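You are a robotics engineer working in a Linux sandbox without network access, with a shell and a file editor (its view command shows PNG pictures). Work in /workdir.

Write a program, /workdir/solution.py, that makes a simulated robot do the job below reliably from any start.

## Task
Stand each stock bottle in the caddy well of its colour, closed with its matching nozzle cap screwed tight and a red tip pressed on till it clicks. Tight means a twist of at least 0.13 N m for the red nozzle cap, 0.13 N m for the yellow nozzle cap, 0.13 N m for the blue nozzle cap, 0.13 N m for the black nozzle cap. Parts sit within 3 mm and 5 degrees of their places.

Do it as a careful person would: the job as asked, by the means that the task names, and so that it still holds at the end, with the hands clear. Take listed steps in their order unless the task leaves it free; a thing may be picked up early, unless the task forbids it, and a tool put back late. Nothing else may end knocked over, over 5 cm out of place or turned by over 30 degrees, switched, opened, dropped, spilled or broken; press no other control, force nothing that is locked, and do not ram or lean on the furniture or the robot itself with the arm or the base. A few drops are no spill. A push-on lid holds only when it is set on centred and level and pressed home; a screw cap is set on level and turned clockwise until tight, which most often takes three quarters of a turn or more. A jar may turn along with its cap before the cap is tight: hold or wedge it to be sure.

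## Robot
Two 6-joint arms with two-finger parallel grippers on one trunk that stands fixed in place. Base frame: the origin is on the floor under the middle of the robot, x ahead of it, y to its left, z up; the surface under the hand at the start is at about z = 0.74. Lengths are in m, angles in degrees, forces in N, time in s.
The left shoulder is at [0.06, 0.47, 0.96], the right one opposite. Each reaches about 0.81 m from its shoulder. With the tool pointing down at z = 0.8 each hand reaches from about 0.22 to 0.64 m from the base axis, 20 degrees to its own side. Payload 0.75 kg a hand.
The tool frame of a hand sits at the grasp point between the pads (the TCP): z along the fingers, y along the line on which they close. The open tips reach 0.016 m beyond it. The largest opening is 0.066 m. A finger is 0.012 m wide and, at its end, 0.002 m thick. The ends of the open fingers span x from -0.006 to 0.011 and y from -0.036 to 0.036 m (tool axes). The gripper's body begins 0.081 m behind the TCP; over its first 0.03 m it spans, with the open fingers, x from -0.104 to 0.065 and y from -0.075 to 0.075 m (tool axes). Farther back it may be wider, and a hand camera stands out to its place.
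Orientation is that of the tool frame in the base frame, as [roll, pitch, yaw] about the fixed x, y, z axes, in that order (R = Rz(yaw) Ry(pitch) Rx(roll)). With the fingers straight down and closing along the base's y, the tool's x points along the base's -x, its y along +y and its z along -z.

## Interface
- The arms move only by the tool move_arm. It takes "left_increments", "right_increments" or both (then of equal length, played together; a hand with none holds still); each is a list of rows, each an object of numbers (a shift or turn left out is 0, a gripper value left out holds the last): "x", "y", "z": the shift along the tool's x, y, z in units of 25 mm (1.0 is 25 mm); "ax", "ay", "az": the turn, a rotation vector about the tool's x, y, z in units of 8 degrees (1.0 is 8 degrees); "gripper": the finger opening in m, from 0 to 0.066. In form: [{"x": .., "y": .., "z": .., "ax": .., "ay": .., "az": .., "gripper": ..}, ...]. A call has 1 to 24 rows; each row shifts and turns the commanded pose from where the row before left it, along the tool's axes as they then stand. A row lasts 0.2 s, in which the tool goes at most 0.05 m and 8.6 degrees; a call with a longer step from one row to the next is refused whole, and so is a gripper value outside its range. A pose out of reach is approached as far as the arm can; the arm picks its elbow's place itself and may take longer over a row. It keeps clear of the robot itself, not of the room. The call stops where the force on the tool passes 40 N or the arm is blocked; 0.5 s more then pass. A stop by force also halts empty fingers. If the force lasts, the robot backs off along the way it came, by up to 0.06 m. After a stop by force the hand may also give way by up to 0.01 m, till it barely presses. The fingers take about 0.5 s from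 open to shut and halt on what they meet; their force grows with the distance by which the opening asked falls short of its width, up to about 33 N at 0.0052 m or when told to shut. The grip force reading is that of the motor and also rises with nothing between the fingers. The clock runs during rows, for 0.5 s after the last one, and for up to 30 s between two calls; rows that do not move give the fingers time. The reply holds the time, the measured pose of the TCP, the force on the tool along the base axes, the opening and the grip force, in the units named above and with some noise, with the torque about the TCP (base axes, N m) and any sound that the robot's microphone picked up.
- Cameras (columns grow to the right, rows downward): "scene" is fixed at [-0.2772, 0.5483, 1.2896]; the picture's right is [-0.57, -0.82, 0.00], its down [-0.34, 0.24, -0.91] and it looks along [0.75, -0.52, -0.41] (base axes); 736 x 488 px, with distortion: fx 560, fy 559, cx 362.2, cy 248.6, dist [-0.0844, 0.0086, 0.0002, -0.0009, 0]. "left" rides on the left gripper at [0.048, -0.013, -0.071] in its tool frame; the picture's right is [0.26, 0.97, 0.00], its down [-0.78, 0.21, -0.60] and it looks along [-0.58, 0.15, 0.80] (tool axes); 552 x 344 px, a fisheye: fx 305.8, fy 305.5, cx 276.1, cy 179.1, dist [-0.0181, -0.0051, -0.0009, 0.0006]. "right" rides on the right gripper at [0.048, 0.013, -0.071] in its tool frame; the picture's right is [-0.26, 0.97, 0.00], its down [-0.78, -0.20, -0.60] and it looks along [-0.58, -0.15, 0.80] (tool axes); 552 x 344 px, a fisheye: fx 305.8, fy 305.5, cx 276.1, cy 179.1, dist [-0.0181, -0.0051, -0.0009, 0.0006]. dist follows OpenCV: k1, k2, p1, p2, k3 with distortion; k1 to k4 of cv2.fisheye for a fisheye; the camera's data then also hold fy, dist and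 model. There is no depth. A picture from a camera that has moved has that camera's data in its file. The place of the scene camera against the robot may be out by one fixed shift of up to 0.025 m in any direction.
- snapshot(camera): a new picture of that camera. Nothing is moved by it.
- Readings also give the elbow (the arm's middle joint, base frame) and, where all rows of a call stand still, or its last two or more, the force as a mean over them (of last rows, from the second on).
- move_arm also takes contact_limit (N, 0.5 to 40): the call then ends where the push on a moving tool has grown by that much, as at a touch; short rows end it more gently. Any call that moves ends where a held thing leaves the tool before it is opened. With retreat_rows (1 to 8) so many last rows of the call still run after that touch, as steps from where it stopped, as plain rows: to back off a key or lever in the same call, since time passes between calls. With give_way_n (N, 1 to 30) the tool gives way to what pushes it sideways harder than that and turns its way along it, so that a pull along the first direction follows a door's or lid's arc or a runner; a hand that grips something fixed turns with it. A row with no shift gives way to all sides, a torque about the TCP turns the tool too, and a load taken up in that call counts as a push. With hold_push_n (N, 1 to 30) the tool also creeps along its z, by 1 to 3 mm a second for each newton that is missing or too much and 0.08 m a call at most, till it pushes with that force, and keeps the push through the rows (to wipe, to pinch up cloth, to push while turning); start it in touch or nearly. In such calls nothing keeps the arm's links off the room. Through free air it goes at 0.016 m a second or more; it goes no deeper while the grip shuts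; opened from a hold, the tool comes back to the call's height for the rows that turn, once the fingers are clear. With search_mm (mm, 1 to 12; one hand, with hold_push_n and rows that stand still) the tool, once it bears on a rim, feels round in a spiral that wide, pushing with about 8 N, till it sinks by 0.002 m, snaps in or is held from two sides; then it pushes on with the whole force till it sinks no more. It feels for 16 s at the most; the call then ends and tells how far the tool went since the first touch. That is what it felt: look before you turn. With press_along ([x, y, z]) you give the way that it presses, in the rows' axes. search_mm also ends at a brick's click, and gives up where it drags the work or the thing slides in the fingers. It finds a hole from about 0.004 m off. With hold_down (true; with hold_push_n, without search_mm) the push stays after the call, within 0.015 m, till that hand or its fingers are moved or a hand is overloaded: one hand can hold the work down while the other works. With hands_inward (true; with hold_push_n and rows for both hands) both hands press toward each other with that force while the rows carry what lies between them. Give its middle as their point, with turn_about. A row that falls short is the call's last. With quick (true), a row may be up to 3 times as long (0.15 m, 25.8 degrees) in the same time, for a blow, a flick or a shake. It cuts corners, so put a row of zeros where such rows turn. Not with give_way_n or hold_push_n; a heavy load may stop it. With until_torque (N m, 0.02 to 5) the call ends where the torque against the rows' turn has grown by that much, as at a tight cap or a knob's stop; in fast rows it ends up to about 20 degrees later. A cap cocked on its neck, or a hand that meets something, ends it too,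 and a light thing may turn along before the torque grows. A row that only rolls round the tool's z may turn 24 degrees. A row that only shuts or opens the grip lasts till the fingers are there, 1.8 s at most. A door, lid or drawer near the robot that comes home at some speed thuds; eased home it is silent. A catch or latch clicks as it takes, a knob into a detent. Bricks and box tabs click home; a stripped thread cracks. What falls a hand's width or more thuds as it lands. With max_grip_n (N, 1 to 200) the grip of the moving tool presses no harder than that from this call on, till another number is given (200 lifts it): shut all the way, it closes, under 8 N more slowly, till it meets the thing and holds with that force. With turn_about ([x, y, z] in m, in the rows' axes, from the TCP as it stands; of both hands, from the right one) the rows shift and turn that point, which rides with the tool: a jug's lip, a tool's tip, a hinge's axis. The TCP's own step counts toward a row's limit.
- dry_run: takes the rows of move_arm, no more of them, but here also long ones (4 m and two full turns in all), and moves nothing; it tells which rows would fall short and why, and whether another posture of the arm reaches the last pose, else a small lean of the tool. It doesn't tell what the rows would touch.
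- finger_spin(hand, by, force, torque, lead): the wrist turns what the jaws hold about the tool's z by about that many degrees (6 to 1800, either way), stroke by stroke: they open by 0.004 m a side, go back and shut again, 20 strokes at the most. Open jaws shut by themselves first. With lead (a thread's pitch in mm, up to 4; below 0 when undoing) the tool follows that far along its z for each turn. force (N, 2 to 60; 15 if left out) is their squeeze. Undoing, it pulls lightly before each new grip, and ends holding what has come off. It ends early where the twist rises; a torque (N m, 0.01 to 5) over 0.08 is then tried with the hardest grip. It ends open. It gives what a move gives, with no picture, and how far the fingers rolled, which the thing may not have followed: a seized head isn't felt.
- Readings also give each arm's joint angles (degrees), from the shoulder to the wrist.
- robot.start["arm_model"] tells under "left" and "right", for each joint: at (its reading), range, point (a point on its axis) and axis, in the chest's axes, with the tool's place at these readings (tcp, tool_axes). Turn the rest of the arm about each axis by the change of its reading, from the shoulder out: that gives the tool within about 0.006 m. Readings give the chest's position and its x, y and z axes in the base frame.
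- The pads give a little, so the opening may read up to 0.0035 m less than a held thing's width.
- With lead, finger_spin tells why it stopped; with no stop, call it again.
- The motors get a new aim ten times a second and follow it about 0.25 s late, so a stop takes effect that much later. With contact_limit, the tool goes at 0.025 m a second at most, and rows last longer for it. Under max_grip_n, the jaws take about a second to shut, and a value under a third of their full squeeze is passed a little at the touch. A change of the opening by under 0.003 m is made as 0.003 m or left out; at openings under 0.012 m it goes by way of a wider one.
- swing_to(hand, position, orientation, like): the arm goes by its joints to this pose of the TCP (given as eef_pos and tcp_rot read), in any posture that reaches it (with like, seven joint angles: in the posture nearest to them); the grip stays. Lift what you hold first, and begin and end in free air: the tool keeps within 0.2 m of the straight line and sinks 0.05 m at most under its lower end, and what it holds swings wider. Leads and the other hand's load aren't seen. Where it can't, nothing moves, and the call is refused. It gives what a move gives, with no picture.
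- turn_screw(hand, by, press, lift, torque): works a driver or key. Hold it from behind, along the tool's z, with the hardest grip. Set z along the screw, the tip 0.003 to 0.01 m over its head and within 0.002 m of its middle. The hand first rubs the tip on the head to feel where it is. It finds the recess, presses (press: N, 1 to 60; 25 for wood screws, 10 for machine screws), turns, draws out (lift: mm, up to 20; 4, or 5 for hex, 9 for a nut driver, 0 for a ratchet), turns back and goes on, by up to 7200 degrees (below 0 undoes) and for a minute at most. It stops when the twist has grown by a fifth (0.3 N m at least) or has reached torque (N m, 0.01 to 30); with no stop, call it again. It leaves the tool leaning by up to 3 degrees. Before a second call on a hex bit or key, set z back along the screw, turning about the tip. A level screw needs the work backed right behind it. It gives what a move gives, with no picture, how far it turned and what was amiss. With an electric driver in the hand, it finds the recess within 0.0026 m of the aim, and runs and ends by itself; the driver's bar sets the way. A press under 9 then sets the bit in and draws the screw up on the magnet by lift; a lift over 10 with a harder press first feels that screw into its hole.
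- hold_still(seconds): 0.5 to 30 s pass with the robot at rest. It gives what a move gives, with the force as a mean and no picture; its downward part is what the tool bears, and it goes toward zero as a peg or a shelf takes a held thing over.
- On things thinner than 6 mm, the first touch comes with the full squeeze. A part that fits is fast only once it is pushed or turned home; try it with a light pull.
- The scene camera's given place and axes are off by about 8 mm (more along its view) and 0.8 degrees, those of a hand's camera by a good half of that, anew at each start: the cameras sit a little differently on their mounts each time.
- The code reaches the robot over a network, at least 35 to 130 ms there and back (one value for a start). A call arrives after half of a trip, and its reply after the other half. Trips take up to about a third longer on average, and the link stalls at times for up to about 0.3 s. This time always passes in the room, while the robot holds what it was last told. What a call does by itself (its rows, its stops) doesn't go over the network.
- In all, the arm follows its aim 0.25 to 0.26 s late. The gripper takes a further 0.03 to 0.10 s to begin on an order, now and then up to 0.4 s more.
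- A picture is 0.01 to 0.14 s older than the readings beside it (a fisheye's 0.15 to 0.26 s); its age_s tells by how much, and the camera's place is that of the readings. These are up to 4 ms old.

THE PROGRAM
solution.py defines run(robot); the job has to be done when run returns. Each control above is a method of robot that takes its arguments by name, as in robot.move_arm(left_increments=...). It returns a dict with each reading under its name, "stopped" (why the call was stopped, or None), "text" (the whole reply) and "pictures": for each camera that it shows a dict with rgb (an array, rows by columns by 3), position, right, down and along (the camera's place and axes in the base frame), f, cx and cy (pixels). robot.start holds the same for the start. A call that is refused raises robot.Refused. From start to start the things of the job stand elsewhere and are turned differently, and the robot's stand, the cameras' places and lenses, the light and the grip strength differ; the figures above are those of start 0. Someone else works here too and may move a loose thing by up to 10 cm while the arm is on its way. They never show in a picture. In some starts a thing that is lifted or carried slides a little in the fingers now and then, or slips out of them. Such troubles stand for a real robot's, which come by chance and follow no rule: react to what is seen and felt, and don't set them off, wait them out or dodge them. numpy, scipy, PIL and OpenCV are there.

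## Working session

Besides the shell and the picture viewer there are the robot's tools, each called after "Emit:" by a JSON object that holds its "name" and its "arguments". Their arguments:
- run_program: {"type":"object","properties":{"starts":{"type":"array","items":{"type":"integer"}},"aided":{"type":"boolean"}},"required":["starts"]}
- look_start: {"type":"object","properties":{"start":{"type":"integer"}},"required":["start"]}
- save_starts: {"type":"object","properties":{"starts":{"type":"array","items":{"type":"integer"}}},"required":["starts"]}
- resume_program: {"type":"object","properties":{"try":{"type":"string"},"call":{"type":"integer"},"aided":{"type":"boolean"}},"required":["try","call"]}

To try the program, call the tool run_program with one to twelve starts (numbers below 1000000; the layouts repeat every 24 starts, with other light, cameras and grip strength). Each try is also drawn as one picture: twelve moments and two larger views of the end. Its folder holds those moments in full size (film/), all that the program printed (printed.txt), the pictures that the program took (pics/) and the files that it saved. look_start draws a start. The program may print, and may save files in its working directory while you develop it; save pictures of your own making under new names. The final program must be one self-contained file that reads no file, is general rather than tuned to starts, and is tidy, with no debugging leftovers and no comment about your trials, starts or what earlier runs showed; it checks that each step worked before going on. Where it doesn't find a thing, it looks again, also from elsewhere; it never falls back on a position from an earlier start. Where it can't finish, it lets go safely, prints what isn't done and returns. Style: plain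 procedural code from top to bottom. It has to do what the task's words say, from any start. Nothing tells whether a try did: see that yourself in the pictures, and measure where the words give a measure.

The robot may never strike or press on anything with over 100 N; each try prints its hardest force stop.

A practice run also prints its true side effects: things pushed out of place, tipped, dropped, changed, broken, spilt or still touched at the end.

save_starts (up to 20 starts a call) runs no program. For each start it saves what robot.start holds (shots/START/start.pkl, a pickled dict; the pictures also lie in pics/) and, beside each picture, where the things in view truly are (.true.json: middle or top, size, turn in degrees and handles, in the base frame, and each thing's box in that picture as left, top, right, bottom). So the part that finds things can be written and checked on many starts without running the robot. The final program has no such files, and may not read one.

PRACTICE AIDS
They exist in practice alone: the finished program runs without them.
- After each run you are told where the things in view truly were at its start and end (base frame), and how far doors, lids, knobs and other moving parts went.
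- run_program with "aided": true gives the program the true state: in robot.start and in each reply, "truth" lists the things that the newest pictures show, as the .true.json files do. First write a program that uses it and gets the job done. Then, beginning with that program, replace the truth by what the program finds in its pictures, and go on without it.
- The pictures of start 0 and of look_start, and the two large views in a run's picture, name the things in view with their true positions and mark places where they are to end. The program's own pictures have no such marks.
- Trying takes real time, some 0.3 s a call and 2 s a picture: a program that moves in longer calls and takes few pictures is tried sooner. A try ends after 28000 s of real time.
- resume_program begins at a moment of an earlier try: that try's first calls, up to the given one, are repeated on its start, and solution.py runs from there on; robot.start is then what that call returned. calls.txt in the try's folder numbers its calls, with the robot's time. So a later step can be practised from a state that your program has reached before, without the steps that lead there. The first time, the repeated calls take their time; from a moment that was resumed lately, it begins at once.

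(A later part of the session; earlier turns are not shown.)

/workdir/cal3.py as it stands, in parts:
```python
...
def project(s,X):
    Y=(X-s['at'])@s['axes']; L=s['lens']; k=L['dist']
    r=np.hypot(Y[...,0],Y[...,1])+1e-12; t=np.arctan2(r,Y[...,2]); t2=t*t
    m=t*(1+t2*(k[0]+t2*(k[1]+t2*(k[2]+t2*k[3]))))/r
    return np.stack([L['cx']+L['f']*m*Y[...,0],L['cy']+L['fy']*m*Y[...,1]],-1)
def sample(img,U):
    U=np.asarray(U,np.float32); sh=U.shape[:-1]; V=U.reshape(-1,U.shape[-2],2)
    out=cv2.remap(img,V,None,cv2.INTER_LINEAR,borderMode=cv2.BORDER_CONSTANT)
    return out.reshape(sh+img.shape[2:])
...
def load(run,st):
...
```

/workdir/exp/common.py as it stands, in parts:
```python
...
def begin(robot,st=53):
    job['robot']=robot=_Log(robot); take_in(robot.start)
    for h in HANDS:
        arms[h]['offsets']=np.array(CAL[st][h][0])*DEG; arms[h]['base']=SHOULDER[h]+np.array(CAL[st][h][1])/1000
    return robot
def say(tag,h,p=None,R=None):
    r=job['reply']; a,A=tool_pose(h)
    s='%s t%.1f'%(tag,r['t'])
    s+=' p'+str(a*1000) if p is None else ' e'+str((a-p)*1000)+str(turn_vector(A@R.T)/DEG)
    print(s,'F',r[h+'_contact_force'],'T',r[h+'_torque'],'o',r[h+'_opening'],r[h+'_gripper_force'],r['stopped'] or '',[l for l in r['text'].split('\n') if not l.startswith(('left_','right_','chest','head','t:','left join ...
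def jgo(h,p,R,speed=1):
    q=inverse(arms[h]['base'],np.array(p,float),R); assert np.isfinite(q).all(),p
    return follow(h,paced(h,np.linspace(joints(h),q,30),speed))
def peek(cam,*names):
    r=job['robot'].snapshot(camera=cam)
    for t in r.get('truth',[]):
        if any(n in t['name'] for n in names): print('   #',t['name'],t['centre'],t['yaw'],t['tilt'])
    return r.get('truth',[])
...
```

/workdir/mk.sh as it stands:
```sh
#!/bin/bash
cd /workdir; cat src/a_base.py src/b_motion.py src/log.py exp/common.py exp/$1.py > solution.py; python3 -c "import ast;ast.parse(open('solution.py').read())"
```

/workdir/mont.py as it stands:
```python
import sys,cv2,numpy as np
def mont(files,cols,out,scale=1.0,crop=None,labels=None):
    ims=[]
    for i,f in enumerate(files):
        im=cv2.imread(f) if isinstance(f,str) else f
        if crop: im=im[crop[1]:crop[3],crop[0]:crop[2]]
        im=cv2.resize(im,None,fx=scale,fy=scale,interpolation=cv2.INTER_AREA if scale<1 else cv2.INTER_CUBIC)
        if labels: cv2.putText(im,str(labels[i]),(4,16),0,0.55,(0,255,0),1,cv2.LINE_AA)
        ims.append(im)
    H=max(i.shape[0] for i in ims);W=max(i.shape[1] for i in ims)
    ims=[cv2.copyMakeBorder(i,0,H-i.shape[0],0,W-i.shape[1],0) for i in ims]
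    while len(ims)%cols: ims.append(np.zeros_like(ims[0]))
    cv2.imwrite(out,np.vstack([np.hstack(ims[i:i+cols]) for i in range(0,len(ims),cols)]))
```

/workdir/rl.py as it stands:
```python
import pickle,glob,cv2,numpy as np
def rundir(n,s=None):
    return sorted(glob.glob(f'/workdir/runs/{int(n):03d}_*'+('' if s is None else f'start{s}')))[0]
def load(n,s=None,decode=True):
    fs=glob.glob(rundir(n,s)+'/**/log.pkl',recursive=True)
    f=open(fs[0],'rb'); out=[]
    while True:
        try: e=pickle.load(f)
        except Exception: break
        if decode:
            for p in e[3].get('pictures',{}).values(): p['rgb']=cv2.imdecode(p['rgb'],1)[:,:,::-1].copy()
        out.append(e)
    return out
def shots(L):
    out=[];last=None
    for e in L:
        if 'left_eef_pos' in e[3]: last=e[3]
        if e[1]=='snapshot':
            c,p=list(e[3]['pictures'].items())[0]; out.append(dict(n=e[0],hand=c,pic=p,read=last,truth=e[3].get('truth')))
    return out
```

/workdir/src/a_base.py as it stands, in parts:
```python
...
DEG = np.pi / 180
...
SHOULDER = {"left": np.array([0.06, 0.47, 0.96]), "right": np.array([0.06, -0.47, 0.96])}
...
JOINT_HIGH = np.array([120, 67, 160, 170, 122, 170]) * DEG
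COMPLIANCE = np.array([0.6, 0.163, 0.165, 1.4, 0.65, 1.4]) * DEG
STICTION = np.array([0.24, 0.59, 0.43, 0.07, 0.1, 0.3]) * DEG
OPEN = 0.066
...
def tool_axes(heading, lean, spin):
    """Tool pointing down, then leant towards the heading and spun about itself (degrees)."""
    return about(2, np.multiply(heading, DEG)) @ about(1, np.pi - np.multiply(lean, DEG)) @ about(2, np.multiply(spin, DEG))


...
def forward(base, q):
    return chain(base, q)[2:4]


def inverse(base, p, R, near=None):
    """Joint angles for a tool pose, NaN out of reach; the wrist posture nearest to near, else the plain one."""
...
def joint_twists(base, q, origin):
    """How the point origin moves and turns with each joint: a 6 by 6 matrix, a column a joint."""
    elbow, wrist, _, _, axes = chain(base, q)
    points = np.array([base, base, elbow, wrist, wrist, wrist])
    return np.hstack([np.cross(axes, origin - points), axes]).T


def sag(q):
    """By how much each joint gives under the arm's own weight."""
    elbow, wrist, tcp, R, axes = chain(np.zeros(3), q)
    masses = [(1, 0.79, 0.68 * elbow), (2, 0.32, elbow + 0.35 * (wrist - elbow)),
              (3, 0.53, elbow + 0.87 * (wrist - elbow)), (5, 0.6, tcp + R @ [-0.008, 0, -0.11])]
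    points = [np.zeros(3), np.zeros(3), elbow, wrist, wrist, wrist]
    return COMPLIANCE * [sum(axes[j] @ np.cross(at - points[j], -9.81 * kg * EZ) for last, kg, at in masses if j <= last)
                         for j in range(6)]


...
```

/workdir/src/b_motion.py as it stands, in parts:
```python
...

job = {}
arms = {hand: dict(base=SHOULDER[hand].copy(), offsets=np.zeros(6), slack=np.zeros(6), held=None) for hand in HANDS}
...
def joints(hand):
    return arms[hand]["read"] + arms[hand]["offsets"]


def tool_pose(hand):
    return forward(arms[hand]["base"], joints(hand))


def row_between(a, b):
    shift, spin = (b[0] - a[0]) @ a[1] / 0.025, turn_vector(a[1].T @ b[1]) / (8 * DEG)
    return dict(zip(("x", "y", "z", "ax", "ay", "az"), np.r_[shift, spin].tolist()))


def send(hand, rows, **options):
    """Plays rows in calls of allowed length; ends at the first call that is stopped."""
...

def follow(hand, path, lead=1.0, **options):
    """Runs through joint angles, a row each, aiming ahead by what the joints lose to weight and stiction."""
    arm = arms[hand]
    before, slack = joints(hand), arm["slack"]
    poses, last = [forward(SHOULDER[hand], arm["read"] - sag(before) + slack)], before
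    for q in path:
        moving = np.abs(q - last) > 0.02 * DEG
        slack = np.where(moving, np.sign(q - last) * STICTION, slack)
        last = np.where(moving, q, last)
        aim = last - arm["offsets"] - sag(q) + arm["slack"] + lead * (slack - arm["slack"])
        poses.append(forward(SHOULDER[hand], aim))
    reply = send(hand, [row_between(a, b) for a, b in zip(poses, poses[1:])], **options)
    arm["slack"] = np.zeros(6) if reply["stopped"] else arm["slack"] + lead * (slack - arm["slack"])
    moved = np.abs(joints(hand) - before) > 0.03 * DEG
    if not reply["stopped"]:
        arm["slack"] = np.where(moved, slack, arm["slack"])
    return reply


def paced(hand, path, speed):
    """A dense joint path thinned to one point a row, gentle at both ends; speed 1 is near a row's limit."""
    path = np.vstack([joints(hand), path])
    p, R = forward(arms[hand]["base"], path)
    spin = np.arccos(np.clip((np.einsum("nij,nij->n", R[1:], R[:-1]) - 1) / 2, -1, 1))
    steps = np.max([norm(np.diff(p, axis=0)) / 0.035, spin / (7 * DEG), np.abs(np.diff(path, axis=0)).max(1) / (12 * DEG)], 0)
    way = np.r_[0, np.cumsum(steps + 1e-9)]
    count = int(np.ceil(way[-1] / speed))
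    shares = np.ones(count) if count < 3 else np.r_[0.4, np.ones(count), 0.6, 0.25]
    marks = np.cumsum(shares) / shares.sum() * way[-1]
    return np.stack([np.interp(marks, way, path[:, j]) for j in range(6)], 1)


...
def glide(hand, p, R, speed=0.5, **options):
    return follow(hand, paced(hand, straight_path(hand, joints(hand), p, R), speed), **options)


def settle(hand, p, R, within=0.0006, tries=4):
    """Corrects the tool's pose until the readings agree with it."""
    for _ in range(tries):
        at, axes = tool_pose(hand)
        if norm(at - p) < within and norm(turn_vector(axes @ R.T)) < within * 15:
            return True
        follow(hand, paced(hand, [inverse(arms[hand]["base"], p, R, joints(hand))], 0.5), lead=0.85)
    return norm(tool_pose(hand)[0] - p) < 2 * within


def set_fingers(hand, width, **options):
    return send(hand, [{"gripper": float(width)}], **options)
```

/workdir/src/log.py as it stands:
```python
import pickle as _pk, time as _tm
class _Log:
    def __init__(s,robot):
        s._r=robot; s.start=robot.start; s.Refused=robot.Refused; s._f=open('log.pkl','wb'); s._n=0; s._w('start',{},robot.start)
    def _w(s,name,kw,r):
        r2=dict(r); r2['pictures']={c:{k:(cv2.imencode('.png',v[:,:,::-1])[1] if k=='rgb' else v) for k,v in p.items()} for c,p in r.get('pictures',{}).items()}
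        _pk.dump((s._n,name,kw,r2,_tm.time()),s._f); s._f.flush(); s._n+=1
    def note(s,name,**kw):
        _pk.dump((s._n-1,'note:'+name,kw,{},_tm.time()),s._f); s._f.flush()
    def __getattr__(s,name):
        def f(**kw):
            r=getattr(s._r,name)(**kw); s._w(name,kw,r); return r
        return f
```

```bash
cd /workdir; python3 - <<'E'
s=open('src/a_base.py').read()
s=s.replace("COMPLIANCE = np.array([0.6, 0.163, 0.165, 1.4, 0.65, 1.4]) * DEG\n","COMPLIANCE = np.array([1.33, 0.216, 0.252, 5.5, 1.55, 5.5]) * DEG\nDROOP = np.array([0.0, 0.163, 0.165, 1.4, 0.65, 1.4]) * DEG\n").replace("return COMPLIANCE * [","return DROOP * [")
open('src/a_base.py','w').write(s)
s=open('src/b_motion.py').read()
a=s.index('def follow');b=s.index('def paced')
s=s[:a]+'''def follow(hand, path, lead=1.0, **options):
    """Runs through joint angles, a row each, aiming ahead by what the joints lose to weight and stiction."""
    arm = arms[hand]
    before, slack = joints(hand), arm["slack"]
    poses, last = [forward(SHOULDER[hand], arm["read"] - sag(before) + slack)], before
    for q in path:
        moving = np.abs(q - last) > DEAD_ZONE
        slack = np.where(moving, np.sign(q - last) * STICTION, slack)
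        last = np.where(moving, q, last)
        aim = last - arm["offsets"] - sag(q) + arm["slack"] + lead * (slack - arm["slack"])
        poses.append(forward(SHOULDER[hand], aim))
    reply = send(hand, [row_between(a, b) for a, b in zip(poses, poses[1:])], **options)
    arm["slack"] = np.zeros(6) if reply["stopped"] else np.clip(aim + sag(q) - arm["read"], -STICTION, STICTION)
    return reply


'''+s[b:]
s=s.replace("job = {}","DEAD_ZONE = np.array([0.03, 0.03, 0.04, 0.12, 0.1, 0.3]) * DEG\njob = {}")
s=s.replace("within=0.0006, tries=4","within=0.0008, tries=3").replace("follow(hand, paced(hand, [inverse(arms[hand][\"base\"], p, R, joints(hand))], 0.5), lead=0.85)","q = inverse(arms[hand][\"base\"], p, R, joints(hand))\n        follow(hand, np.vstack([paced(hand, [q], 0.5), q]), lead=0.85)")
open('src/b_motion.py','w').write(s)
E
cat > exp/e5.py <<'E'
def run(robot):
    robot=begin(robot); h='right'; B=arms[h]['base']
    S=np.array([0.311,-0.031,0.74]); p=S+[0,0,.162+.018]; R=tool_axes(60,0,-160)
    glide(h,p+[0,0,.004],R,1); settle(h,p+[0,0,.004],R); say('near',h,p,R)
    p=p-[0,0,.007]
    glide(h,p,R,0.1); say('on',h,p,R)
    q=inverse(B,p,R); arm=arms[h]
    aim=[arm['read']-sag(q)+arm['slack']]
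    def to(qs,**o):
        P=[forward(SHOULDER[h],x) for x in [aim[0]]+list(qs)]; aim[0]=qs[-1]
        return send(h,[row_between(a,b) for a,b in zip(P,P[1:])],**o)
    def pushed(z,spin,F):
        q=inverse(B,p-[0,0,z],tool_axes(60,0,spin)); J=joint_twists(B,q,p)
        d=COMPLIANCE*(J[:3].T@[0,0,-F])
        return q-arm['offsets']-sag(q)+d+np.sign(d)*STICTION*[0,1,1,0,0,0]
    for F in (5,10,15,20):
        to([pushed(0,-160,F)]*2); say('F%d'%F,h,p,R)
    peek('left','black')
    s=-160; 
    for k in range(8):
        to([pushed(0.004*(s+160+d)/320,s+d,20) for d in (13,27,40,40)]); s+=40; say('s%d'%s,h,p,tool_axes(60,0,s))
        if k%2: peek('left','black')
    print('CALL',robot._n)
    to([pushed(0.004,s,F) for F in (10,5,0,0)]); say('rel',h,p,tool_axes(60,0,s))
    set_fingers(h,0.05); to([pushed(0.004,x,0) for x in np.linspace(160,-20,10)]); s=-20; set_fingers(h,0); say('shut',h,p,tool_axes(60,0,s))
    to([pushed(0.004,s,F) for F in (5,10,15,20,20)])
    for k in range(6):
        to([pushed(0.004,s+d,20) for d in (5,10,15,15)]); s+=15; say('s%d'%s,h,p,tool_axes(60,0,s))
        if k%2: peek('left','black')
E
./mk.sh e5
```

```text
(no output)
```

Emit:
{"name": "resume_program", "arguments": {"try": "008_start53", "call": 49, "aided": true}}

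```text
start 53: the program ran to its end; ended at 102 s after 36 calls; force stops 0; side effects: sb black is still touched; sb black cap is still touched; picture: runs/010_start53/film.png
truly, at the start (base frame, m): bottle caddy middle [0.493, -0.015, 0.773], turned -90.0 degrees; red stock bottle middle [0.549, 0.265, 0.83], turned -10.0 degrees; yellow stock bottle middle [0.415, 0.301, 0.83], turned 61.0 degrees; blue stock bottle middle [0.505, 0.189, 0.83], turned -86.0 degrees; black stock bottle middle [0.371, 0.228, 0.83], turned 90.0 degrees; red nozzle cap middle [0.396, -0.303, 0.766], turned 18.0 degrees; red nozzle tip middle [0.416, 0.111, 0.755], turned 74.0 degrees; yellow nozzle cap middle [0.46, -0.303, 0.766], turned 119.0 degrees; red nozzle tip middle [0.369, 0.004, 0.755], turned -30.0 degrees; blue nozzle cap middle [0.314, -0.257, 0.757], turned 159.0 degrees; red nozzle tip middle [0.366, 0.101, 0.755], turned -65.0 degrees; black nozzle cap middle [0.541, -0.232, 0.766], turned -41.0 degrees; red nozzle tip middle [0.334, -0.12, 0.746], turned 175.0 degrees; grey work board middle [0.455, -0.015, 0.744], turned -90.0 degrees; stock leaflet middle [0.732, 0.041, 0.873], turned -84.0 degrees
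truly, at the end (base frame, m): bottle caddy middle [0.493, -0.015, 0.773], turned -90.0 degrees; red stock bottle middle [0.549, 0.265, 0.83], turned -10.0 degrees; yellow stock bottle middle [0.415, 0.301, 0.83], turned 61.0 degrees; blue stock bottle middle [0.505, 0.189, 0.83], turned -86.0 degrees; black stock bottle middle [0.3, -0.029, 0.821], turned 170.0 degrees; red nozzle cap middle [0.396, -0.303, 0.766], turned 18.0 degrees; red nozzle tip middle [0.418, 0.111, 0.755], turned -6.0 degrees; yellow nozzle cap middle [0.46, -0.303, 0.766], turned 119.0 degrees; red nozzle tip middle [0.37, 0.006, 0.755], turned 50.0 degrees; blue nozzle cap middle [0.314, -0.257, 0.757], turned 159.0 degrees; red nozzle tip middle [0.368, 0.102, 0.755], turned 16.0 degrees; black nozzle cap middle [0.3, -0.029, 0.911], turned 69.0 degrees; red nozzle tip middle [0.334, -0.12, 0.746], turned 175.0 degrees; grey work board middle [0.455, -0.015, 0.744], turned -90.0 degrees; stock leaflet middle [0.732, 0.041, 0.873], turned -84.0 degrees
4.8 e[-1.11 -0.99 -2.27][-0.12  0.12  0.71] F [-1.0, -0.8, 20.3] T [0.02, -0.02, 0.08] o 0.0369 24.9  
s-80 t76.2 e[-0.8  -0.6  -3.27][-0.09  0.09  0.61] F [2.4, 2.8, 20.7] T [-0.04, -0.01, 0.1] o 0.0369 25.4  
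   # black stock bottle [0.312, -0.033, 0.821] 48.0 1
   # black nozzle cap [0.312, -0.034, 0.913] 39.0 1
s-40 t77.7 e[-0.42 -1.51 -7.85][-0.66  0.31  0.71] F [1.2, 1.8, 17.6] T [0.02, -0.06, 0.09] o 0.0369 24.9  
s0 t79.3 e[-0.72 -2.6  -9.44][-0.88  0.37  0.61] F [2.5, 4.1, 18.2] T [-0.13, 0.02, 0.07] o 0.0369 25.1  
   # black stock bottle [0.311, -0.034, 0.821] 47.0 1
   # black nozzle cap [0.31, -0.036, 0.912] -42.0 1
s40 t80.8 e[-2.03 -3.78 -9.91][-1.22  0.75  0.51] F [0.1, 0.1, 20.1] T [0.12, 0.2, 0.18] o 0.0369 24.6  
s80 t82.2 e[ -8.38   1.42 -10.11][-0.62  1.15  1.01] F [-2.6, 0.4, 18.5] T [0.37, 0.11, 0.18] o 0.0369 24.8  
   # black stock bottle [0.3, -0.031, 0.821] -26.0 1
   # black nozzle cap [0.302, -0.031, 0.912] -122.0 1
s120 t83.8 e[ -6.45   2.81 -10.05][-0.25  0.35  1.1 ] F [-0.1, 3.1, 18.3] T [0.25, -0.26, 0.08] o 0.0369 25.2  
s160 t85.2 e[ -3.89  -0.2  -10.15][-0.59  0.35  1.3 ] F [2.2, 4.8, 19.4] T [0.07, 0.04, 0.24] o 0.0369 24.7  
   # black stock bottle [0.307, -0.031, 0.821] -106.0 0
   # black nozzle cap [0.307, -0.031, 0.911] 158.0 0
CALL 23
rel t86.7 e[-2.72 -2.31 -9.84][-1.08  0.43  0.41] F [-2.3, -4.3, -4.2] T [0.07, -0.03, 0.04] o 0.0369 24.6  
shut t91.8 e[-2.11 -1.   -8.24][-0.57  0.55 -0.09] F [-2.8, -3.3, -0.7] T [0.07, -0.02, -0.02] o 0.0369 25.6  
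s-5 t94.8 e[ -1.82  -1.5  -10.14][-0.76  0.5   0.8 ] F [1.0, 2.3, 21.1] T [-0.15, 0.0, 0.18] o 0.0369 25.1  
s10 t96.2 e[ -2.51  -1.   -10.43][-0.72  0.58  0.9 ] F [-1.5, -1.7, 19.5] T [0.14, 0.23, 0.16] o 0.0369 24.5  
   # black stock bottle [0.307, -0.035, 0.821] -132.0 0
   # black nozzle cap [0.307, -0.035, 0.911] 128.0 0
s25 t97.8 e[ -4.41  -1.09 -10.21][-0.91  0.95  1.01] F [-0.4, 0.2, 21.0] T [0.04, 0.33, 0.19] o 0.0369 25.9  
s40 t99.2 e[ -5.88   0.53 -10.12][-0.63  0.88  1.2 ] F [-0.6, -0.5, 17.7] T [0.36, 0.16, 0.13] o 0.0369 25.4  
   # black stock bottle [0.304, -0.033, 0.821] -161.0 0
   # black nozzle cap [0.304, -0.032, 0.911] 99.0 0
s55 t100.6 e[ -7.96   1.84 -10.32][-0.47  0.88  1.2 ] F [-2.6, 0.4, 18.5] T [0.49, 0.04, 0.2] o 0.0369 24.9  
s70 t102.0 e[ -9.26   3.12 -10.22][-0.41  0.93  1.5 ] F [-1.1, 2.6, 19.2] T [0.43, 0.19, 0.25] o 0.0369 25.5  
   # black stock bottle [0.3, -0.029, 0.821] 170.0 0
   # black nozzle cap [0.3, -0.029, 0.911] 69.0 0
```

```bash
cd /workdir; ls runs | tail -1; head -28 runs/010*/printed.txt
```

```text
010_start53
near t67.3 e[1.   0.99 4.59][ 0.14 -0.3   0.42] F [-2.8, -5.1, -0.4] T [0.03, -0.02, -0.06] o 0.0372 25.4  
on t69.3 e[1.4  1.27 2.39][ 0.49 -0.26 -0.29] F [1.1, 2.9, 6.0] T [-0.03, 0.17, 0.03] o 0.0372 24.3  
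F5 t70.3 e[ 0.09  0.08 -0.09][ 0.07 -0.09 -0.09] F [1.3, 2.9, 7.9] T [0.07, -0.01, -0.06] o 0.0372 24.8  
F10 t71.3 e[-0.31 -0.71 -1.18][-0.14 -0.01 -0.09] F [0.1, -0.9, 12.2] T [0.24, 0.02, 0.01] o 0.0372 25.1  
F15 t72.3 e[-0.22 -1.01 -1.38][-0.14 -0.01 -0.09] F [2.5, 3.8, 18.2] T [0.0, 0.01, 0.02] o 0.0369 24.8  
F20 t73.3 e[ 0.17 -1.32 -1.78][-0.14 -0.01 -0.1 ] F [2.2, 3.1, 21.0] T [0.05, -0.03, 0.02] o 0.0369 25.0  
   # black stock bottle [0.312, -0.032, 0.821] 48.0 0
   # black nozzle cap [0.312, -0.032, 0.913] 119.0 0
s-120 t74.8 e[-1.11 -0.99 -2.27][-0.12  0.12  0.71] F [-1.0, -0.8, 20.3] T [0.02, -0.02, 0.08] o 0.0369 24.9  
s-80 t76.2 e[-0.8  -0.6  -3.27][-0.09  0.09  0.61] F [2.4, 2.8, 20.7] T [-0.04, -0.01, 0.1] o 0.0369 25.4  
   # black stock bottle [0.312, -0.033, 0.821] 48.0 1
   # black nozzle cap [0.312, -0.034, 0.913] 39.0 1
s-40 t77.7 e[-0.42 -1.51 -7.85][-0.66  0.31  0.71] F [1.2, 1.8, 17.6] T [0.02, -0.06, 0.09] o 0.0369 24.9  
s0 t79.3 e[-0.72 -2.6  -9.44][-0.88  0.37  0.61] F [2.5, 4.1, 18.2] T [-0.13, 0.02, 0.07] o 0.0369 25.1  
   # black stock bottle [0.311, -0.034, 0.821] 47.0 1
   # black nozzle cap [0.31, -0.036, 0.912] -42.0 1
s40 t80.8 e[-2.03 -3.78 -9.91][-1.22  0.75  0.51] F [0.1, 0.1, 20.1] T [0.12, 0.2, 0.18] o 0.0369 24.6  
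s80 t82.2 e[ -8.38   1.42 -10.11][-0.62  1.15  1.01] F [-2.6, 0.4, 18.5] T [0.37, 0.11, 0.18] o 0.0369 24.8  
   # black stock bottle [0.3, -0.031, 0.821] -26.0 1
   # black nozzle cap [0.302, -0.031, 0.912] -122.0 1
s120 t83.8 e[ -6.45   2.81 -10.05][-0.25  0.35  1.1 ] F [-0.1, 3.1, 18.3] T [0.25, -0.26, 0.08] o 0.0369 25.2  
s160 t85.2 e[ -3.89  -0.2  -10.15][-0.59  0.35  1.3 ] F [2.2, 4.8, 19.4] T [0.07, 0.04, 0.24] o 0.0369 24.7  
   # black stock bottle [0.307, -0.031, 0.821] -106.0 0
   # black nozzle cap [0.307, -0.031, 0.911] 158.0 0
CALL 23
rel t86.7 e[-2.72 -2.31 -9.84][-1.08  0.43  0.41] F [-2.3, -4.3, -4.2] T [0.07, -0.03, 0.04] o 0.0369 24.6  
shut t91.8 e[-2.11 -1.   -8.24][-0.57  0.55 -0.09] F [-2.8, -3.3, -0.7] T [0.07, -0.02, -0.02] o 0.0369 25.6  
s-5 t94.8 e[ -1.82  -1.5  -10.14][-0.76  0.5   0.8 ] F [1.0, 2.3, 21.1] T [-0.15, 0.0, 0.18] o 0.0369 25.1  
```

```bash
cd /workdir
cat > t1.py <<'E'
from cal3 import *
ims=[]
xs=np.arange(-0.05,0.45,0.002);ys=np.arange(0.65,-0.65,-0.002)
for st,z in ((53,0.833),(53,0.80),(55,0.833),(49,0.833)):
    W,S,T=pickle.load(open(f'/tmp/cal{st}.pkl','rb')); acc=[]
    for s in S:
        if s['opening']<0.06: continue
        X=np.stack(np.meshgrid(xs,ys,indexing='ij')+(np.full((len(xs),len(ys)),z),),-1); U=project(s,X)
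        m=np.zeros((344,552),np.float32); m[:80]=1; m[:,190:370]=1
        im=sample(s['rgb'].astype(np.float32),U); im[sample(m,U)<.99]=np.nan; acc.append(im)
    im=np.nan_to_num(np.nanmean(acc,0)); im=(255*(im/255)**.6).astype(np.uint8)[:,:,::-1].copy()
    for x in (0,.1,.2,.3): im[int((x+.05)/.002),::4]=(0,255,0)
    for y in np.arange(-.6,.61,.2): im[::4,int((.65-y)/.002)]=(0,255,0)
    ims.append(im)
mont(ims,2,'v/a.png',1.3)
E
python3 t1.py 2>/dev/null
```

```text
(no output)
```

View /workdir/v/a.png

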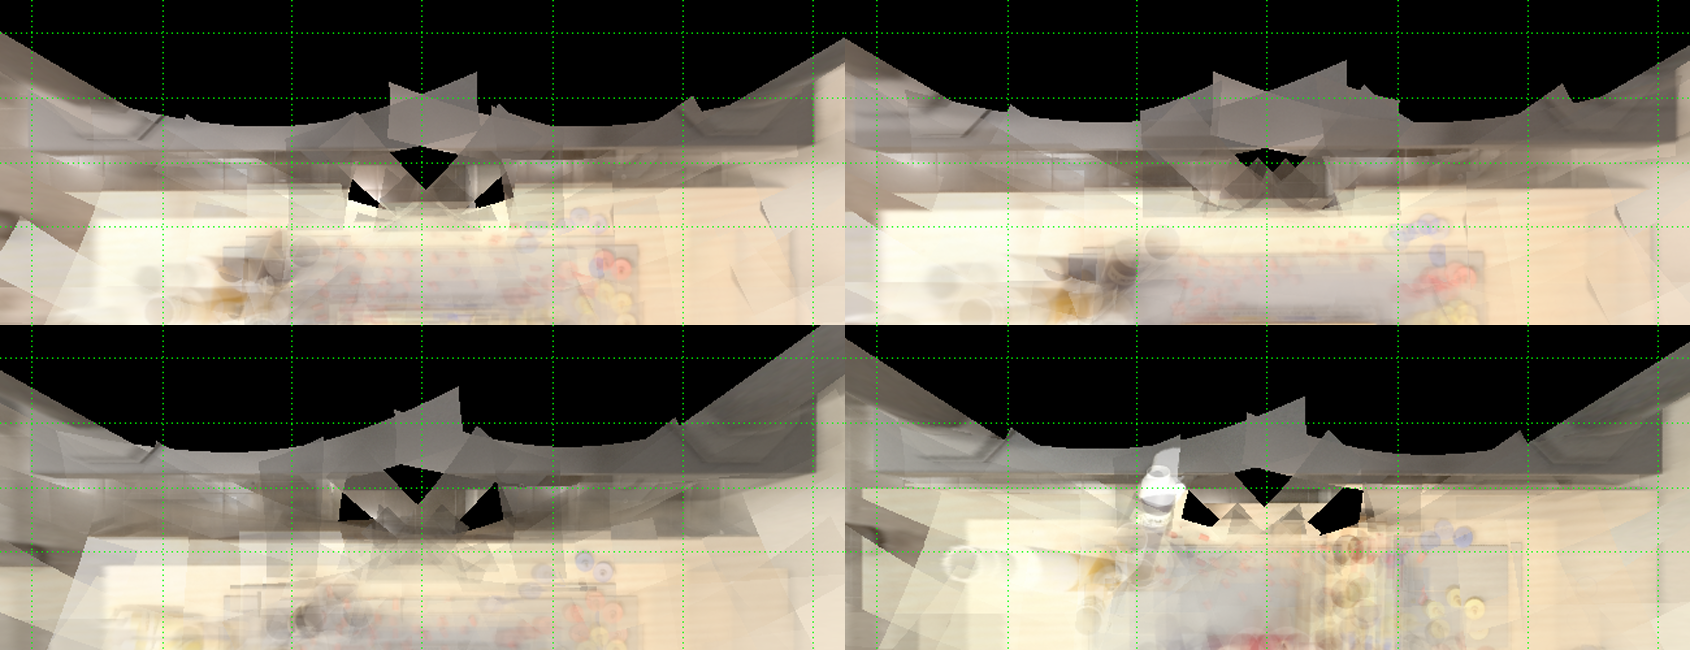

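```bash
cd /workdir; cat >> exp/common.py <<'E'
def pusher(h):
    arm=arms[h]; B=arm['base']; aim=[arm['read']-sag(joints(h))+arm['slack']]
    def to(qs,**o):
        P=[forward(SHOULDER[h],x) for x in [aim[0]]+list(qs)]; aim[0]=qs[-1]
        return send(h,[row_between(a,b) for a,b in zip(P,P[1:])],**o)
    def pushed(p,R,F):
        q=inverse(B,p,R,joints(h)); J=joint_twists(B,q,p)
        d=COMPLIANCE*(J[:3].T@[0,0,-F])
        return q-arm['offsets']-sag(q)+d+np.sign(d)*STICTION*[0,1,1,0,0,0]*.5
    return to,pushed
E
cat > exp/e6.py <<'E'
def run(robot):
    robot=begin(robot); h='left'
    S=np.array([0.311,-0.031,0.74]); R=tool_axes(-75,80,0); p=S+[0,0,.07]-R@[0.003,0,0.0]
    glide(h,p-R[:,2]*.06,R,0.7); settle(h,p-R[:,2]*.06,R); say('pre',h,p,R); peek(h,'black')
    glide(h,p,R,0.3); settle(h,p,R); say('at',h,p,R); set_fingers(h,0); say('shut',h,p,R); T=peek(h,'black')
    h='right'; c=[t['centre'] for t in T if t['name']=='black stock bottle'][0]
    p=np.array([c[0],c[1],0.74+.162+.018]); R=tool_axes(60,0,-160)
    glide(h,p+[0,0,.004],R,1); settle(h,p+[0,0,.004],R); say('near',h,p,R)
    print('CALL',robot._n)
    p=p-[0,0,.008]
    to,pushed=pusher(h)
    to([pushed(p+[0,0,z],R,F) for z,F in ((.009,0),(.006,0),(.003,0),(0,0),(0,3),(0,6),(0,6))]); say('on',h,p,R)
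    peek('left','black')
    s=-160; 
    for k in range(8):
        to([pushed(p-[0,0,0.004*(s+160+d)/320],tool_axes(60,0,s+d),6) for d in (8,16,24,32,40,40)],until_torque=0.25); s+=40; say('s%d'%s,h,p,tool_axes(60,0,s))
        if k%2 or job['reply']['stopped']: peek('left','black')
        if job['reply']['stopped']: break
    print('CALL',robot._n)
    if job['reply']['stopped']: return
    p=p-[0,0,.004]
    to([pushed(p,tool_axes(60,0,s),F) for F in (3,0,0)]); say('rel',h,p,tool_axes(60,0,s))
    set_fingers(h,0.05); to([pushed(p,tool_axes(60,0,x),0) for x in np.linspace(160,-20,10)]); s=-20; set_fingers(h,0); say('shut',h,p,tool_axes(60,0,s))
    for k in range(8):
        to([pushed(p,tool_axes(60,0,s+d),3) for d in (4,8,12,15,15)],until_torque=0.25); s+=15; say('s%d'%s,h,p,tool_axes(60,0,s))
        if k%2 or job['reply']['stopped']: peek('left','black')
        if job['reply']['stopped']: break
E
./mk.sh e6
```

```text
(no output)
```

Emit:
{"name": "resume_program", "arguments": {"try": "008_start53", "call": 49, "aided": true}}

```text
start 53: the program ran to its end; ended at 114 s after 43 calls; force stops 0; side effects: sb black is still touched; sb black cap is still touched; picture: runs/011_start53/film.png
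truly, at the start (base frame, m): bottle caddy middle [0.493, -0.015, 0.773], turned -90.0 degrees; red stock bottle middle [0.549, 0.265, 0.83], turned -10.0 degrees; yellow stock bottle middle [0.415, 0.301, 0.83], turned 61.0 degrees; blue stock bottle middle [0.505, 0.189, 0.83], turned -86.0 degrees; black stock bottle middle [0.371, 0.228, 0.83], turned 90.0 degrees; red nozzle cap middle [0.396, -0.303, 0.766], turned 18.0 degrees; red nozzle tip middle [0.416, 0.111, 0.755], turned 74.0 degrees; yellow nozzle cap middle [0.46, -0.303, 0.766], turned 119.0 degrees; red nozzle tip middle [0.369, 0.004, 0.755], turned -30.0 degrees; blue nozzle cap middle [0.314, -0.257, 0.757], turned 159.0 degrees; red nozzle tip middle [0.366, 0.101, 0.755], turned -65.0 degrees; black nozzle cap middle [0.541, -0.232, 0.766], turned -41.0 degrees; red nozzle tip middle [0.334, -0.12, 0.746], turned 175.0 degrees; grey work board middle [0.455, -0.015, 0.744], turned -90.0 degrees; stock leaflet middle [0.732, 0.041, 0.873], turned -84.0 degrees
truly, at the end (base frame, m): bottle caddy middle [0.493, -0.015, 0.773], turned -90.0 degrees; red stock bottle middle [0.549, 0.265, 0.83], turned -10.0 degrees; yellow stock bottle middle [0.415, 0.301, 0.83], turned 61.0 degrees; blue stock bottle middle [0.505, 0.189, 0.83], turned -86.0 degrees; black stock bottle middle [0.306, -0.031, 0.821], turned 45.0 degrees; red nozzle cap middle [0.396, -0.303, 0.766], turned 18.0 degrees; red nozzle tip middle [0.418, 0.111, 0.755], turned -6.0 degrees; yellow nozzle cap middle [0.46, -0.303, 0.766], turned 119.0 degrees; red nozzle tip middle [0.37, 0.006, 0.755], turned 50.0 degrees; blue nozzle cap middle [0.314, -0.257, 0.757], turned 159.0 degrees; red nozzle tip middle [0.368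, 0.102, 0.755], turned 16.0 degrees; black nozzle cap middle [0.307, -0.031, 0.909], turned 41.0 degrees; grey work board middle [0.455, -0.015, 0.744], turned -90.0 degrees; stock leaflet middle [0.732, 0.041, 0.873], turned -84.0 degrees
 -0.031, 0.913] 41.0 0
s-40 t85.4 e[-2.27  1.8  -1.28][ 0.22 -0.01  0.8 ] F [-0.6, 1.6, 5.4] T [0.11, -0.09, 0.1] o 0.0372 24.6  
s0 t87.2 e[-1.38  1.39 -1.78][ 0.14 -0.06  0.6 ] F [0.4, 1.5, 6.2] T [-0.01, 0.05, 0.04] o 0.0372 24.8  
   # black stock bottle [0.306, -0.032, 0.821] 45.0 0
   # black nozzle cap [0.307, -0.033, 0.912] -39.0 0
s40 t89.1 e[-1.08  0.69 -1.99][ 0.09 -0.13  0.41] F [-0.7, -0.7, 5.5] T [0.11, 0.0, 0.09] o 0.0372 24.9  
s80 t90.9 e[-1.2  -0.12 -2.69][-0.07 -0.08  0.61] F [0.7, 0.2, 7.3] T [-0.14, 0.22, 0.05] o 0.0372 24.9  
   # black stock bottle [0.306, -0.032, 0.821] 45.0 0
   # black nozzle cap [0.306, -0.032, 0.911] -119.0 0
s120 t92.8 e[-1.91 -0.52 -3.18][-0.17  0.04  0.6 ] F [-1.0, -0.4, 8.9] T [0.02, 0.15, 0.07] o 0.0372 25.2  
s160 t94.5 e[-2.6  -0.31 -3.68][-0.22  0.1   0.8 ] F [-1.6, -1.0, 7.8] T [-0.04, 0.11, 0.11] o 0.0372 24.9  
   # black stock bottle [0.306, -0.031, 0.821] 45.0 0
   # black nozzle cap [0.307, -0.031, 0.91] 161.0 0
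CALL 28
rel t95.8 e[-2.6  -0.31  0.42][-0.23  0.1   0.5 ] F [-2.1, -2.6, -1.6] T [-0.04, 0.14, 0.08] o 0.0372 25.2  
shut t100.4 e[-1.36  2.4   2.31][ 0.54 -0.12 -0.1 ] F [-0.1, 0.3, 1.5] T [-0.05, 0.1, -0.03] o 0.0372 24.9  
s-5 t102.4 e[-1.47  2.09  2.01][ 0.35 -0.19  0.8 ] F [-1.4, -2.1, 4.3] T [0.11, 0.01, 0.08] o 0.0372 25.1  
s10 t104.0 e[-1.27  1.89  1.81][ 0.3  -0.22  0.8 ] F [-1.2, -1.7, 4.3] T [0.07, -0.03, 0.07] o 0.0372 24.6  
   # black stock bottle [0.306, -0.031, 0.821] 45.0 0
   # black nozzle cap [0.307, -0.031, 0.91] 131.0 0
s25 t105.7 e[-0.98  1.78  2.1 ][ 0.29 -0.15  0.9 ] F [-0.5, 0.4, 4.8] T [-0.15, -0.11, 0.06] o 0.0372 25.6  
s40 t107.3 e[-0.88  1.39  1.91][ 0.23 -0.18  0.9 ] F [1.4, 0.6, 5.5] T [-0.17, -0.11, 0.05] o 0.0372 25.6  
   # black stock bottle [0.306, -0.031, 0.821] 45.0 0
   # black nozzle cap [0.307, -0.031, 0.909] 101.0 0
s55 t109.0 e[-0.68  0.88  1.71][ 0.07 -0.16  0.61] F [-1.3, -1.6, 3.3] T [-0.04, -0.12, 0.09] o 0.0372 24.3  
s70 t110.6 e[-0.69  0.59  1.52][ 0.06 -0.04  0.81] F [-0.3, 0.3, 6.0] T [-0.27, 0.02, 0.1] o 0.0372 25.5  
   # black stock bottle [0.306, -0.031, 0.821] 45.0 0
   # black nozzle cap [0.307, -0.032, 0.909] 71.0 1
s85 t112.3 e[-0.79  0.39  1.22][-0.01 -0.04  0.91] F [1.0, 1.6, 7.6] T [-0.4, 0.19, 0.12] o 0.0372 24.8  
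s100 t113.9 e[-1.19  0.58  0.92][-0.01  0.02  0.81] F [0.5, 1.2, 7.8] T [-0.3, 0.18, 0.29] o 0.0372 25.2  
   # black stock bottle [0.306, -0.031, 0.821] 45.0 0
   # black nozzle cap [0.307, -0.031, 0.909] 41.0 0
```

```bash
cd /workdir; ls runs | tail -1; head -22 runs/011*/printed.txt
```

```text
011_start53
pre t64.5 e[-15.54  56.55  10.59][-0.25 -0.2  -0.24] F [-0.7, 0.0, -1.0] T [0.07, -0.03, 0.0] o 0.066 0.1  
   # black stock bottle [0.311, -0.031, 0.821] 46.0 0
   # black nozzle cap [0.312, -0.033, 0.922] 52.0 2
at t70.0 e[ 0.31 -0.19 -0.15][ 0.06 -0.05 -0.03] F [2.2, -2.9, -4.0] T [-0.07, -0.04, 0.01] o 0.066 0.1  
shut t71.5 e[-0.68 -0.01 -0.57][ 0.16 -0.   -0.03] F [2.2, -2.4, 0.1] T [-0.08, -0.05, 0.03] o 0.0486 24.8  
   # black stock bottle [0.309, -0.031, 0.821] 46.0 0
   # black nozzle cap [0.312, -0.033, 0.923] 52.0 2
near t77.8 e[-2.12 -1.18  5.12][-0.54  0.3   0.43] F [-1.8, -4.0, 0.6] T [-0.01, 0.01, -0.03] o 0.0372 25.1  
CALL 14
on t79.8 e[-1.59  1.18  0.41][0.22 0.04 0.31] F [-1.0, -0.3, 5.5] T [0.13, 0.02, 0.0] o 0.0372 24.9  
   # black stock bottle [0.309, -0.031, 0.821] 46.0 1
   # black nozzle cap [0.309, -0.03, 0.913] 121.0 1
s-120 t81.7 e[-2.19  1.69 -0.19][0.29 0.12 0.81] F [-0.4, 0.2, 5.0] T [0.24, -0.06, 0.06] o 0.0372 24.8  
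s-80 t83.5 e[-2.68  2.   -0.68][0.33 0.13 0.71] F [0.9, 3.2, 5.2] T [0.15, -0.18, 0.1] o 0.0372 25.3  
   # black stock bottle [0.307, -0.031, 0.821] 46.0 0
   # black nozzle cap [0.308, -0.031, 0.913] 41.0 0
s-40 t85.4 e[-2.27  1.8  -1.28][ 0.22 -0.01  0.8 ] F [-0.6, 1.6, 5.4] T [0.11, -0.09, 0.1] o 0.0372 24.6  
s0 t87.2 e[-1.38  1.39 -1.78][ 0.14 -0.06  0.6 ] F [0.4, 1.5, 6.2] T [-0.01, 0.05, 0.04] o 0.0372 24.8  
   # black stock bottle [0.306, -0.032, 0.821] 45.0 0
   # black nozzle cap [0.307, -0.033, 0.912] -39.0 0
s40 t89.1 e[-1.08  0.69 -1.99][ 0.09 -0.13  0.41] F [-0.7, -0.7, 5.5] T [0.11, 0.0, 0.09] o 0.0372 24.9  
s80 t90.9 e[-1.2  -0.12 -2.69][-0.07 -0.08  0.61] F [0.7, 0.2, 7.3] T [-0.14, 0.22, 0.05] o 0.0372 24.9  
```

```bash
cd /workdir; tail -4 runs/011*/calls.txt; cat > exp/e7.py <<'E'
def run(robot):
    robot=begin(robot); h='right'; arms[h]['slack']=STICTION*[0,1,1,0,0,2]
    for k in range(14):
        send(h,[{'az':2/8},{}]); r=job['reply']; print(k,r[h+'_torque'][2],'%.1f'%(joints(h)[5]/DEG),end=' | ')
        if 'sound' in r['text']: print(r['text'])
        if k%7==6: peek('left','black nozzle')
    for k in range(3):
        send(h,[{'az':5/8},{'az':5/8},{}]); r=job['reply']; print(k,r[h+'_torque'][2],'%.1f'%(joints(h)[5]/DEG),end=' | ')
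    say('end',h); peek('left','black')
    set_fingers(h,0.06); p,R=tool_pose(h); glide(h,p+[0,0,.05],R); T=peek(h,'black','tip')
    h='right'; p=np.array([0.334,-0.12,0.746])
    jgo(h,[0.37,-0.2,1.0],tool_axes(45,0,-90)); jgo(h,p+[0.03,-0.03,.1],tool_axes(45,0,180-40)); set_fingers(h,0.03); T=peek(h,'tip')
    print('CALL',robot._n)
E
./mk.sh e7
```

```text
89 110.7 s snapshot
90 112.3 s move_arm
91 113.9 s move_arm
92 114.0 s snapshot
```

Emit:
{"name": "resume_program", "arguments": {"try": "011_start53", "call": 91, "aided": true}}

```text
start 53: the program ran to its end; ended at 153 s after 29 calls; force stops 0; side effects: sb black is still touched; picture: runs/012_start53/film.png
truly, at the start (base frame, m): bottle caddy middle [0.493, -0.015, 0.773], turned -90.0 degrees; red stock bottle middle [0.549, 0.265, 0.83], turned -10.0 degrees; yellow stock bottle middle [0.415, 0.301, 0.83], turned 61.0 degrees; blue stock bottle middle [0.505, 0.189, 0.83], turned -86.0 degrees; black stock bottle middle [0.371, 0.228, 0.83], turned 90.0 degrees; red nozzle cap middle [0.396, -0.303, 0.766], turned 18.0 degrees; red nozzle tip middle [0.416, 0.111, 0.755], turned 74.0 degrees; yellow nozzle cap middle [0.46, -0.303, 0.766], turned 119.0 degrees; red nozzle tip middle [0.369, 0.004, 0.755], turned -30.0 degrees; blue nozzle cap middle [0.314, -0.257, 0.757], turned 159.0 degrees; red nozzle tip middle [0.366, 0.101, 0.755], turned -65.0 degrees; black nozzle cap middle [0.541, -0.232, 0.766], turned -41.0 degrees; red nozzle tip middle [0.334, -0.12, 0.746], turned 175.0 degrees; grey work board middle [0.455, -0.015, 0.744], turned -90.0 degrees; stock leaflet middle [0.732, 0.041, 0.873], turned -84.0 degrees
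truly, at the end (base frame, m): bottle caddy middle [0.493, -0.015, 0.773], turned -90.0 degrees; red stock bottle middle [0.549, 0.265, 0.83], turned -10.0 degrees; yellow stock bottle middle [0.415, 0.301, 0.83], turned 61.0 degrees; blue stock bottle middle [0.505, 0.189, 0.83], turned -86.0 degrees; black stock bottle middle [0.305, -0.025, 0.822], turned 32.0 degrees; red nozzle cap middle [0.396, -0.303, 0.766], turned 18.0 degrees; red nozzle tip middle [0.418, 0.111, 0.755], turned -6.0 degrees; red nozzle tip middle [0.37, 0.006, 0.755], turned 50.0 degrees; blue nozzle cap middle [0.314, -0.257, 0.757], turned 159.0 degrees; red nozzle tip middle [0.368, 0.102, 0.755], turned 16.0 degrees; black nozzle cap middle [0.304, -0.024, 0.909], turned 17.0 degrees; red nozzle tip middle [0.334, -0.12, 0.746], turned 175.0 degrees; grey work board middle [0.455, -0.015, 0.744], turned -90.0 degrees; stock leaflet middle [0.732, 0.041, 0.873], turned -84.0 degrees
0 0.3 101.4 | 1 0.29 103.1 | 2 0.3 105.4 | 3 0.3 107.2 | 4 0.3 109.3 | 5 0.39 111.3 | 6 0.44 113.0 |    # black nozzle cap [0.306, -0.03, 0.908] 28.0 0
7 0.45 115.1 | 8 0.52 117.2 | 9 0.66 118.9 | 10 0.52 120.8 | 11 0.47 122.9 | 12 0.43 124.9 | 13 0.49 127.2 |    # black nozzle cap [0.303, -0.027, 0.908] 19.0 0
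0 0.31 137.4 | 1 0.55 147.1 | 2 0.43 157.3 | end t132.3 p[304.15 -27.31 908.11] F [-1.0, 0.1, 2.9] T [0.01, 0.02, 0.43] o 0.0375 25.2  
   # black stock bottle [0.305, -0.025, 0.821] 32.0 1
   # black nozzle cap [0.305, -0.024, 0.909] 17.0 1
   # black stock bottle [0.305, -0.025, 0.821] 32.0 1
   # red nozzle tip [0.418, 0.111, 0.755] -6.0 93
   # red nozzle tip [0.37, 0.006, 0.755] 50.0 93
   # red nozzle tip [0.368, 0.102, 0.755] 16.0 93
   # black nozzle cap [0.305, -0.024, 0.909] 17.0 1
   # red nozzle tip [0.334, -0.12, 0.746] 175.0 93
   # red nozzle tip [0.418, 0.111, 0.755] -6.0 93
   # red nozzle tip [0.37, 0.006, 0.755] 50.0 93
   # red nozzle tip [0.368, 0.102, 0.755] 16.0 93
   # red nozzle tip [0.334, -0.12, 0.746] 175.0 93
CALL 30
```

```bash
cd /workdir; cat > sh.py <<'E'
import rl,sys
from mont import mont
L=rl.load(int(sys.argv[1]),int(sys.argv[2])); S=rl.shots(L)
if len(sys.argv)>3: S=eval('S[%s]'%sys.argv[3])
cols=3 if len(S)<10 else 4 if len(S)<21 else 5
mont([s['pic']['rgb'][:,:,::-1].copy() for s in S],cols,'v/a.png',min(1,3.0/cols),labels=[s['n'] for s in S])
E
python3 sh.py 12 53
```

```text
(no output)
```

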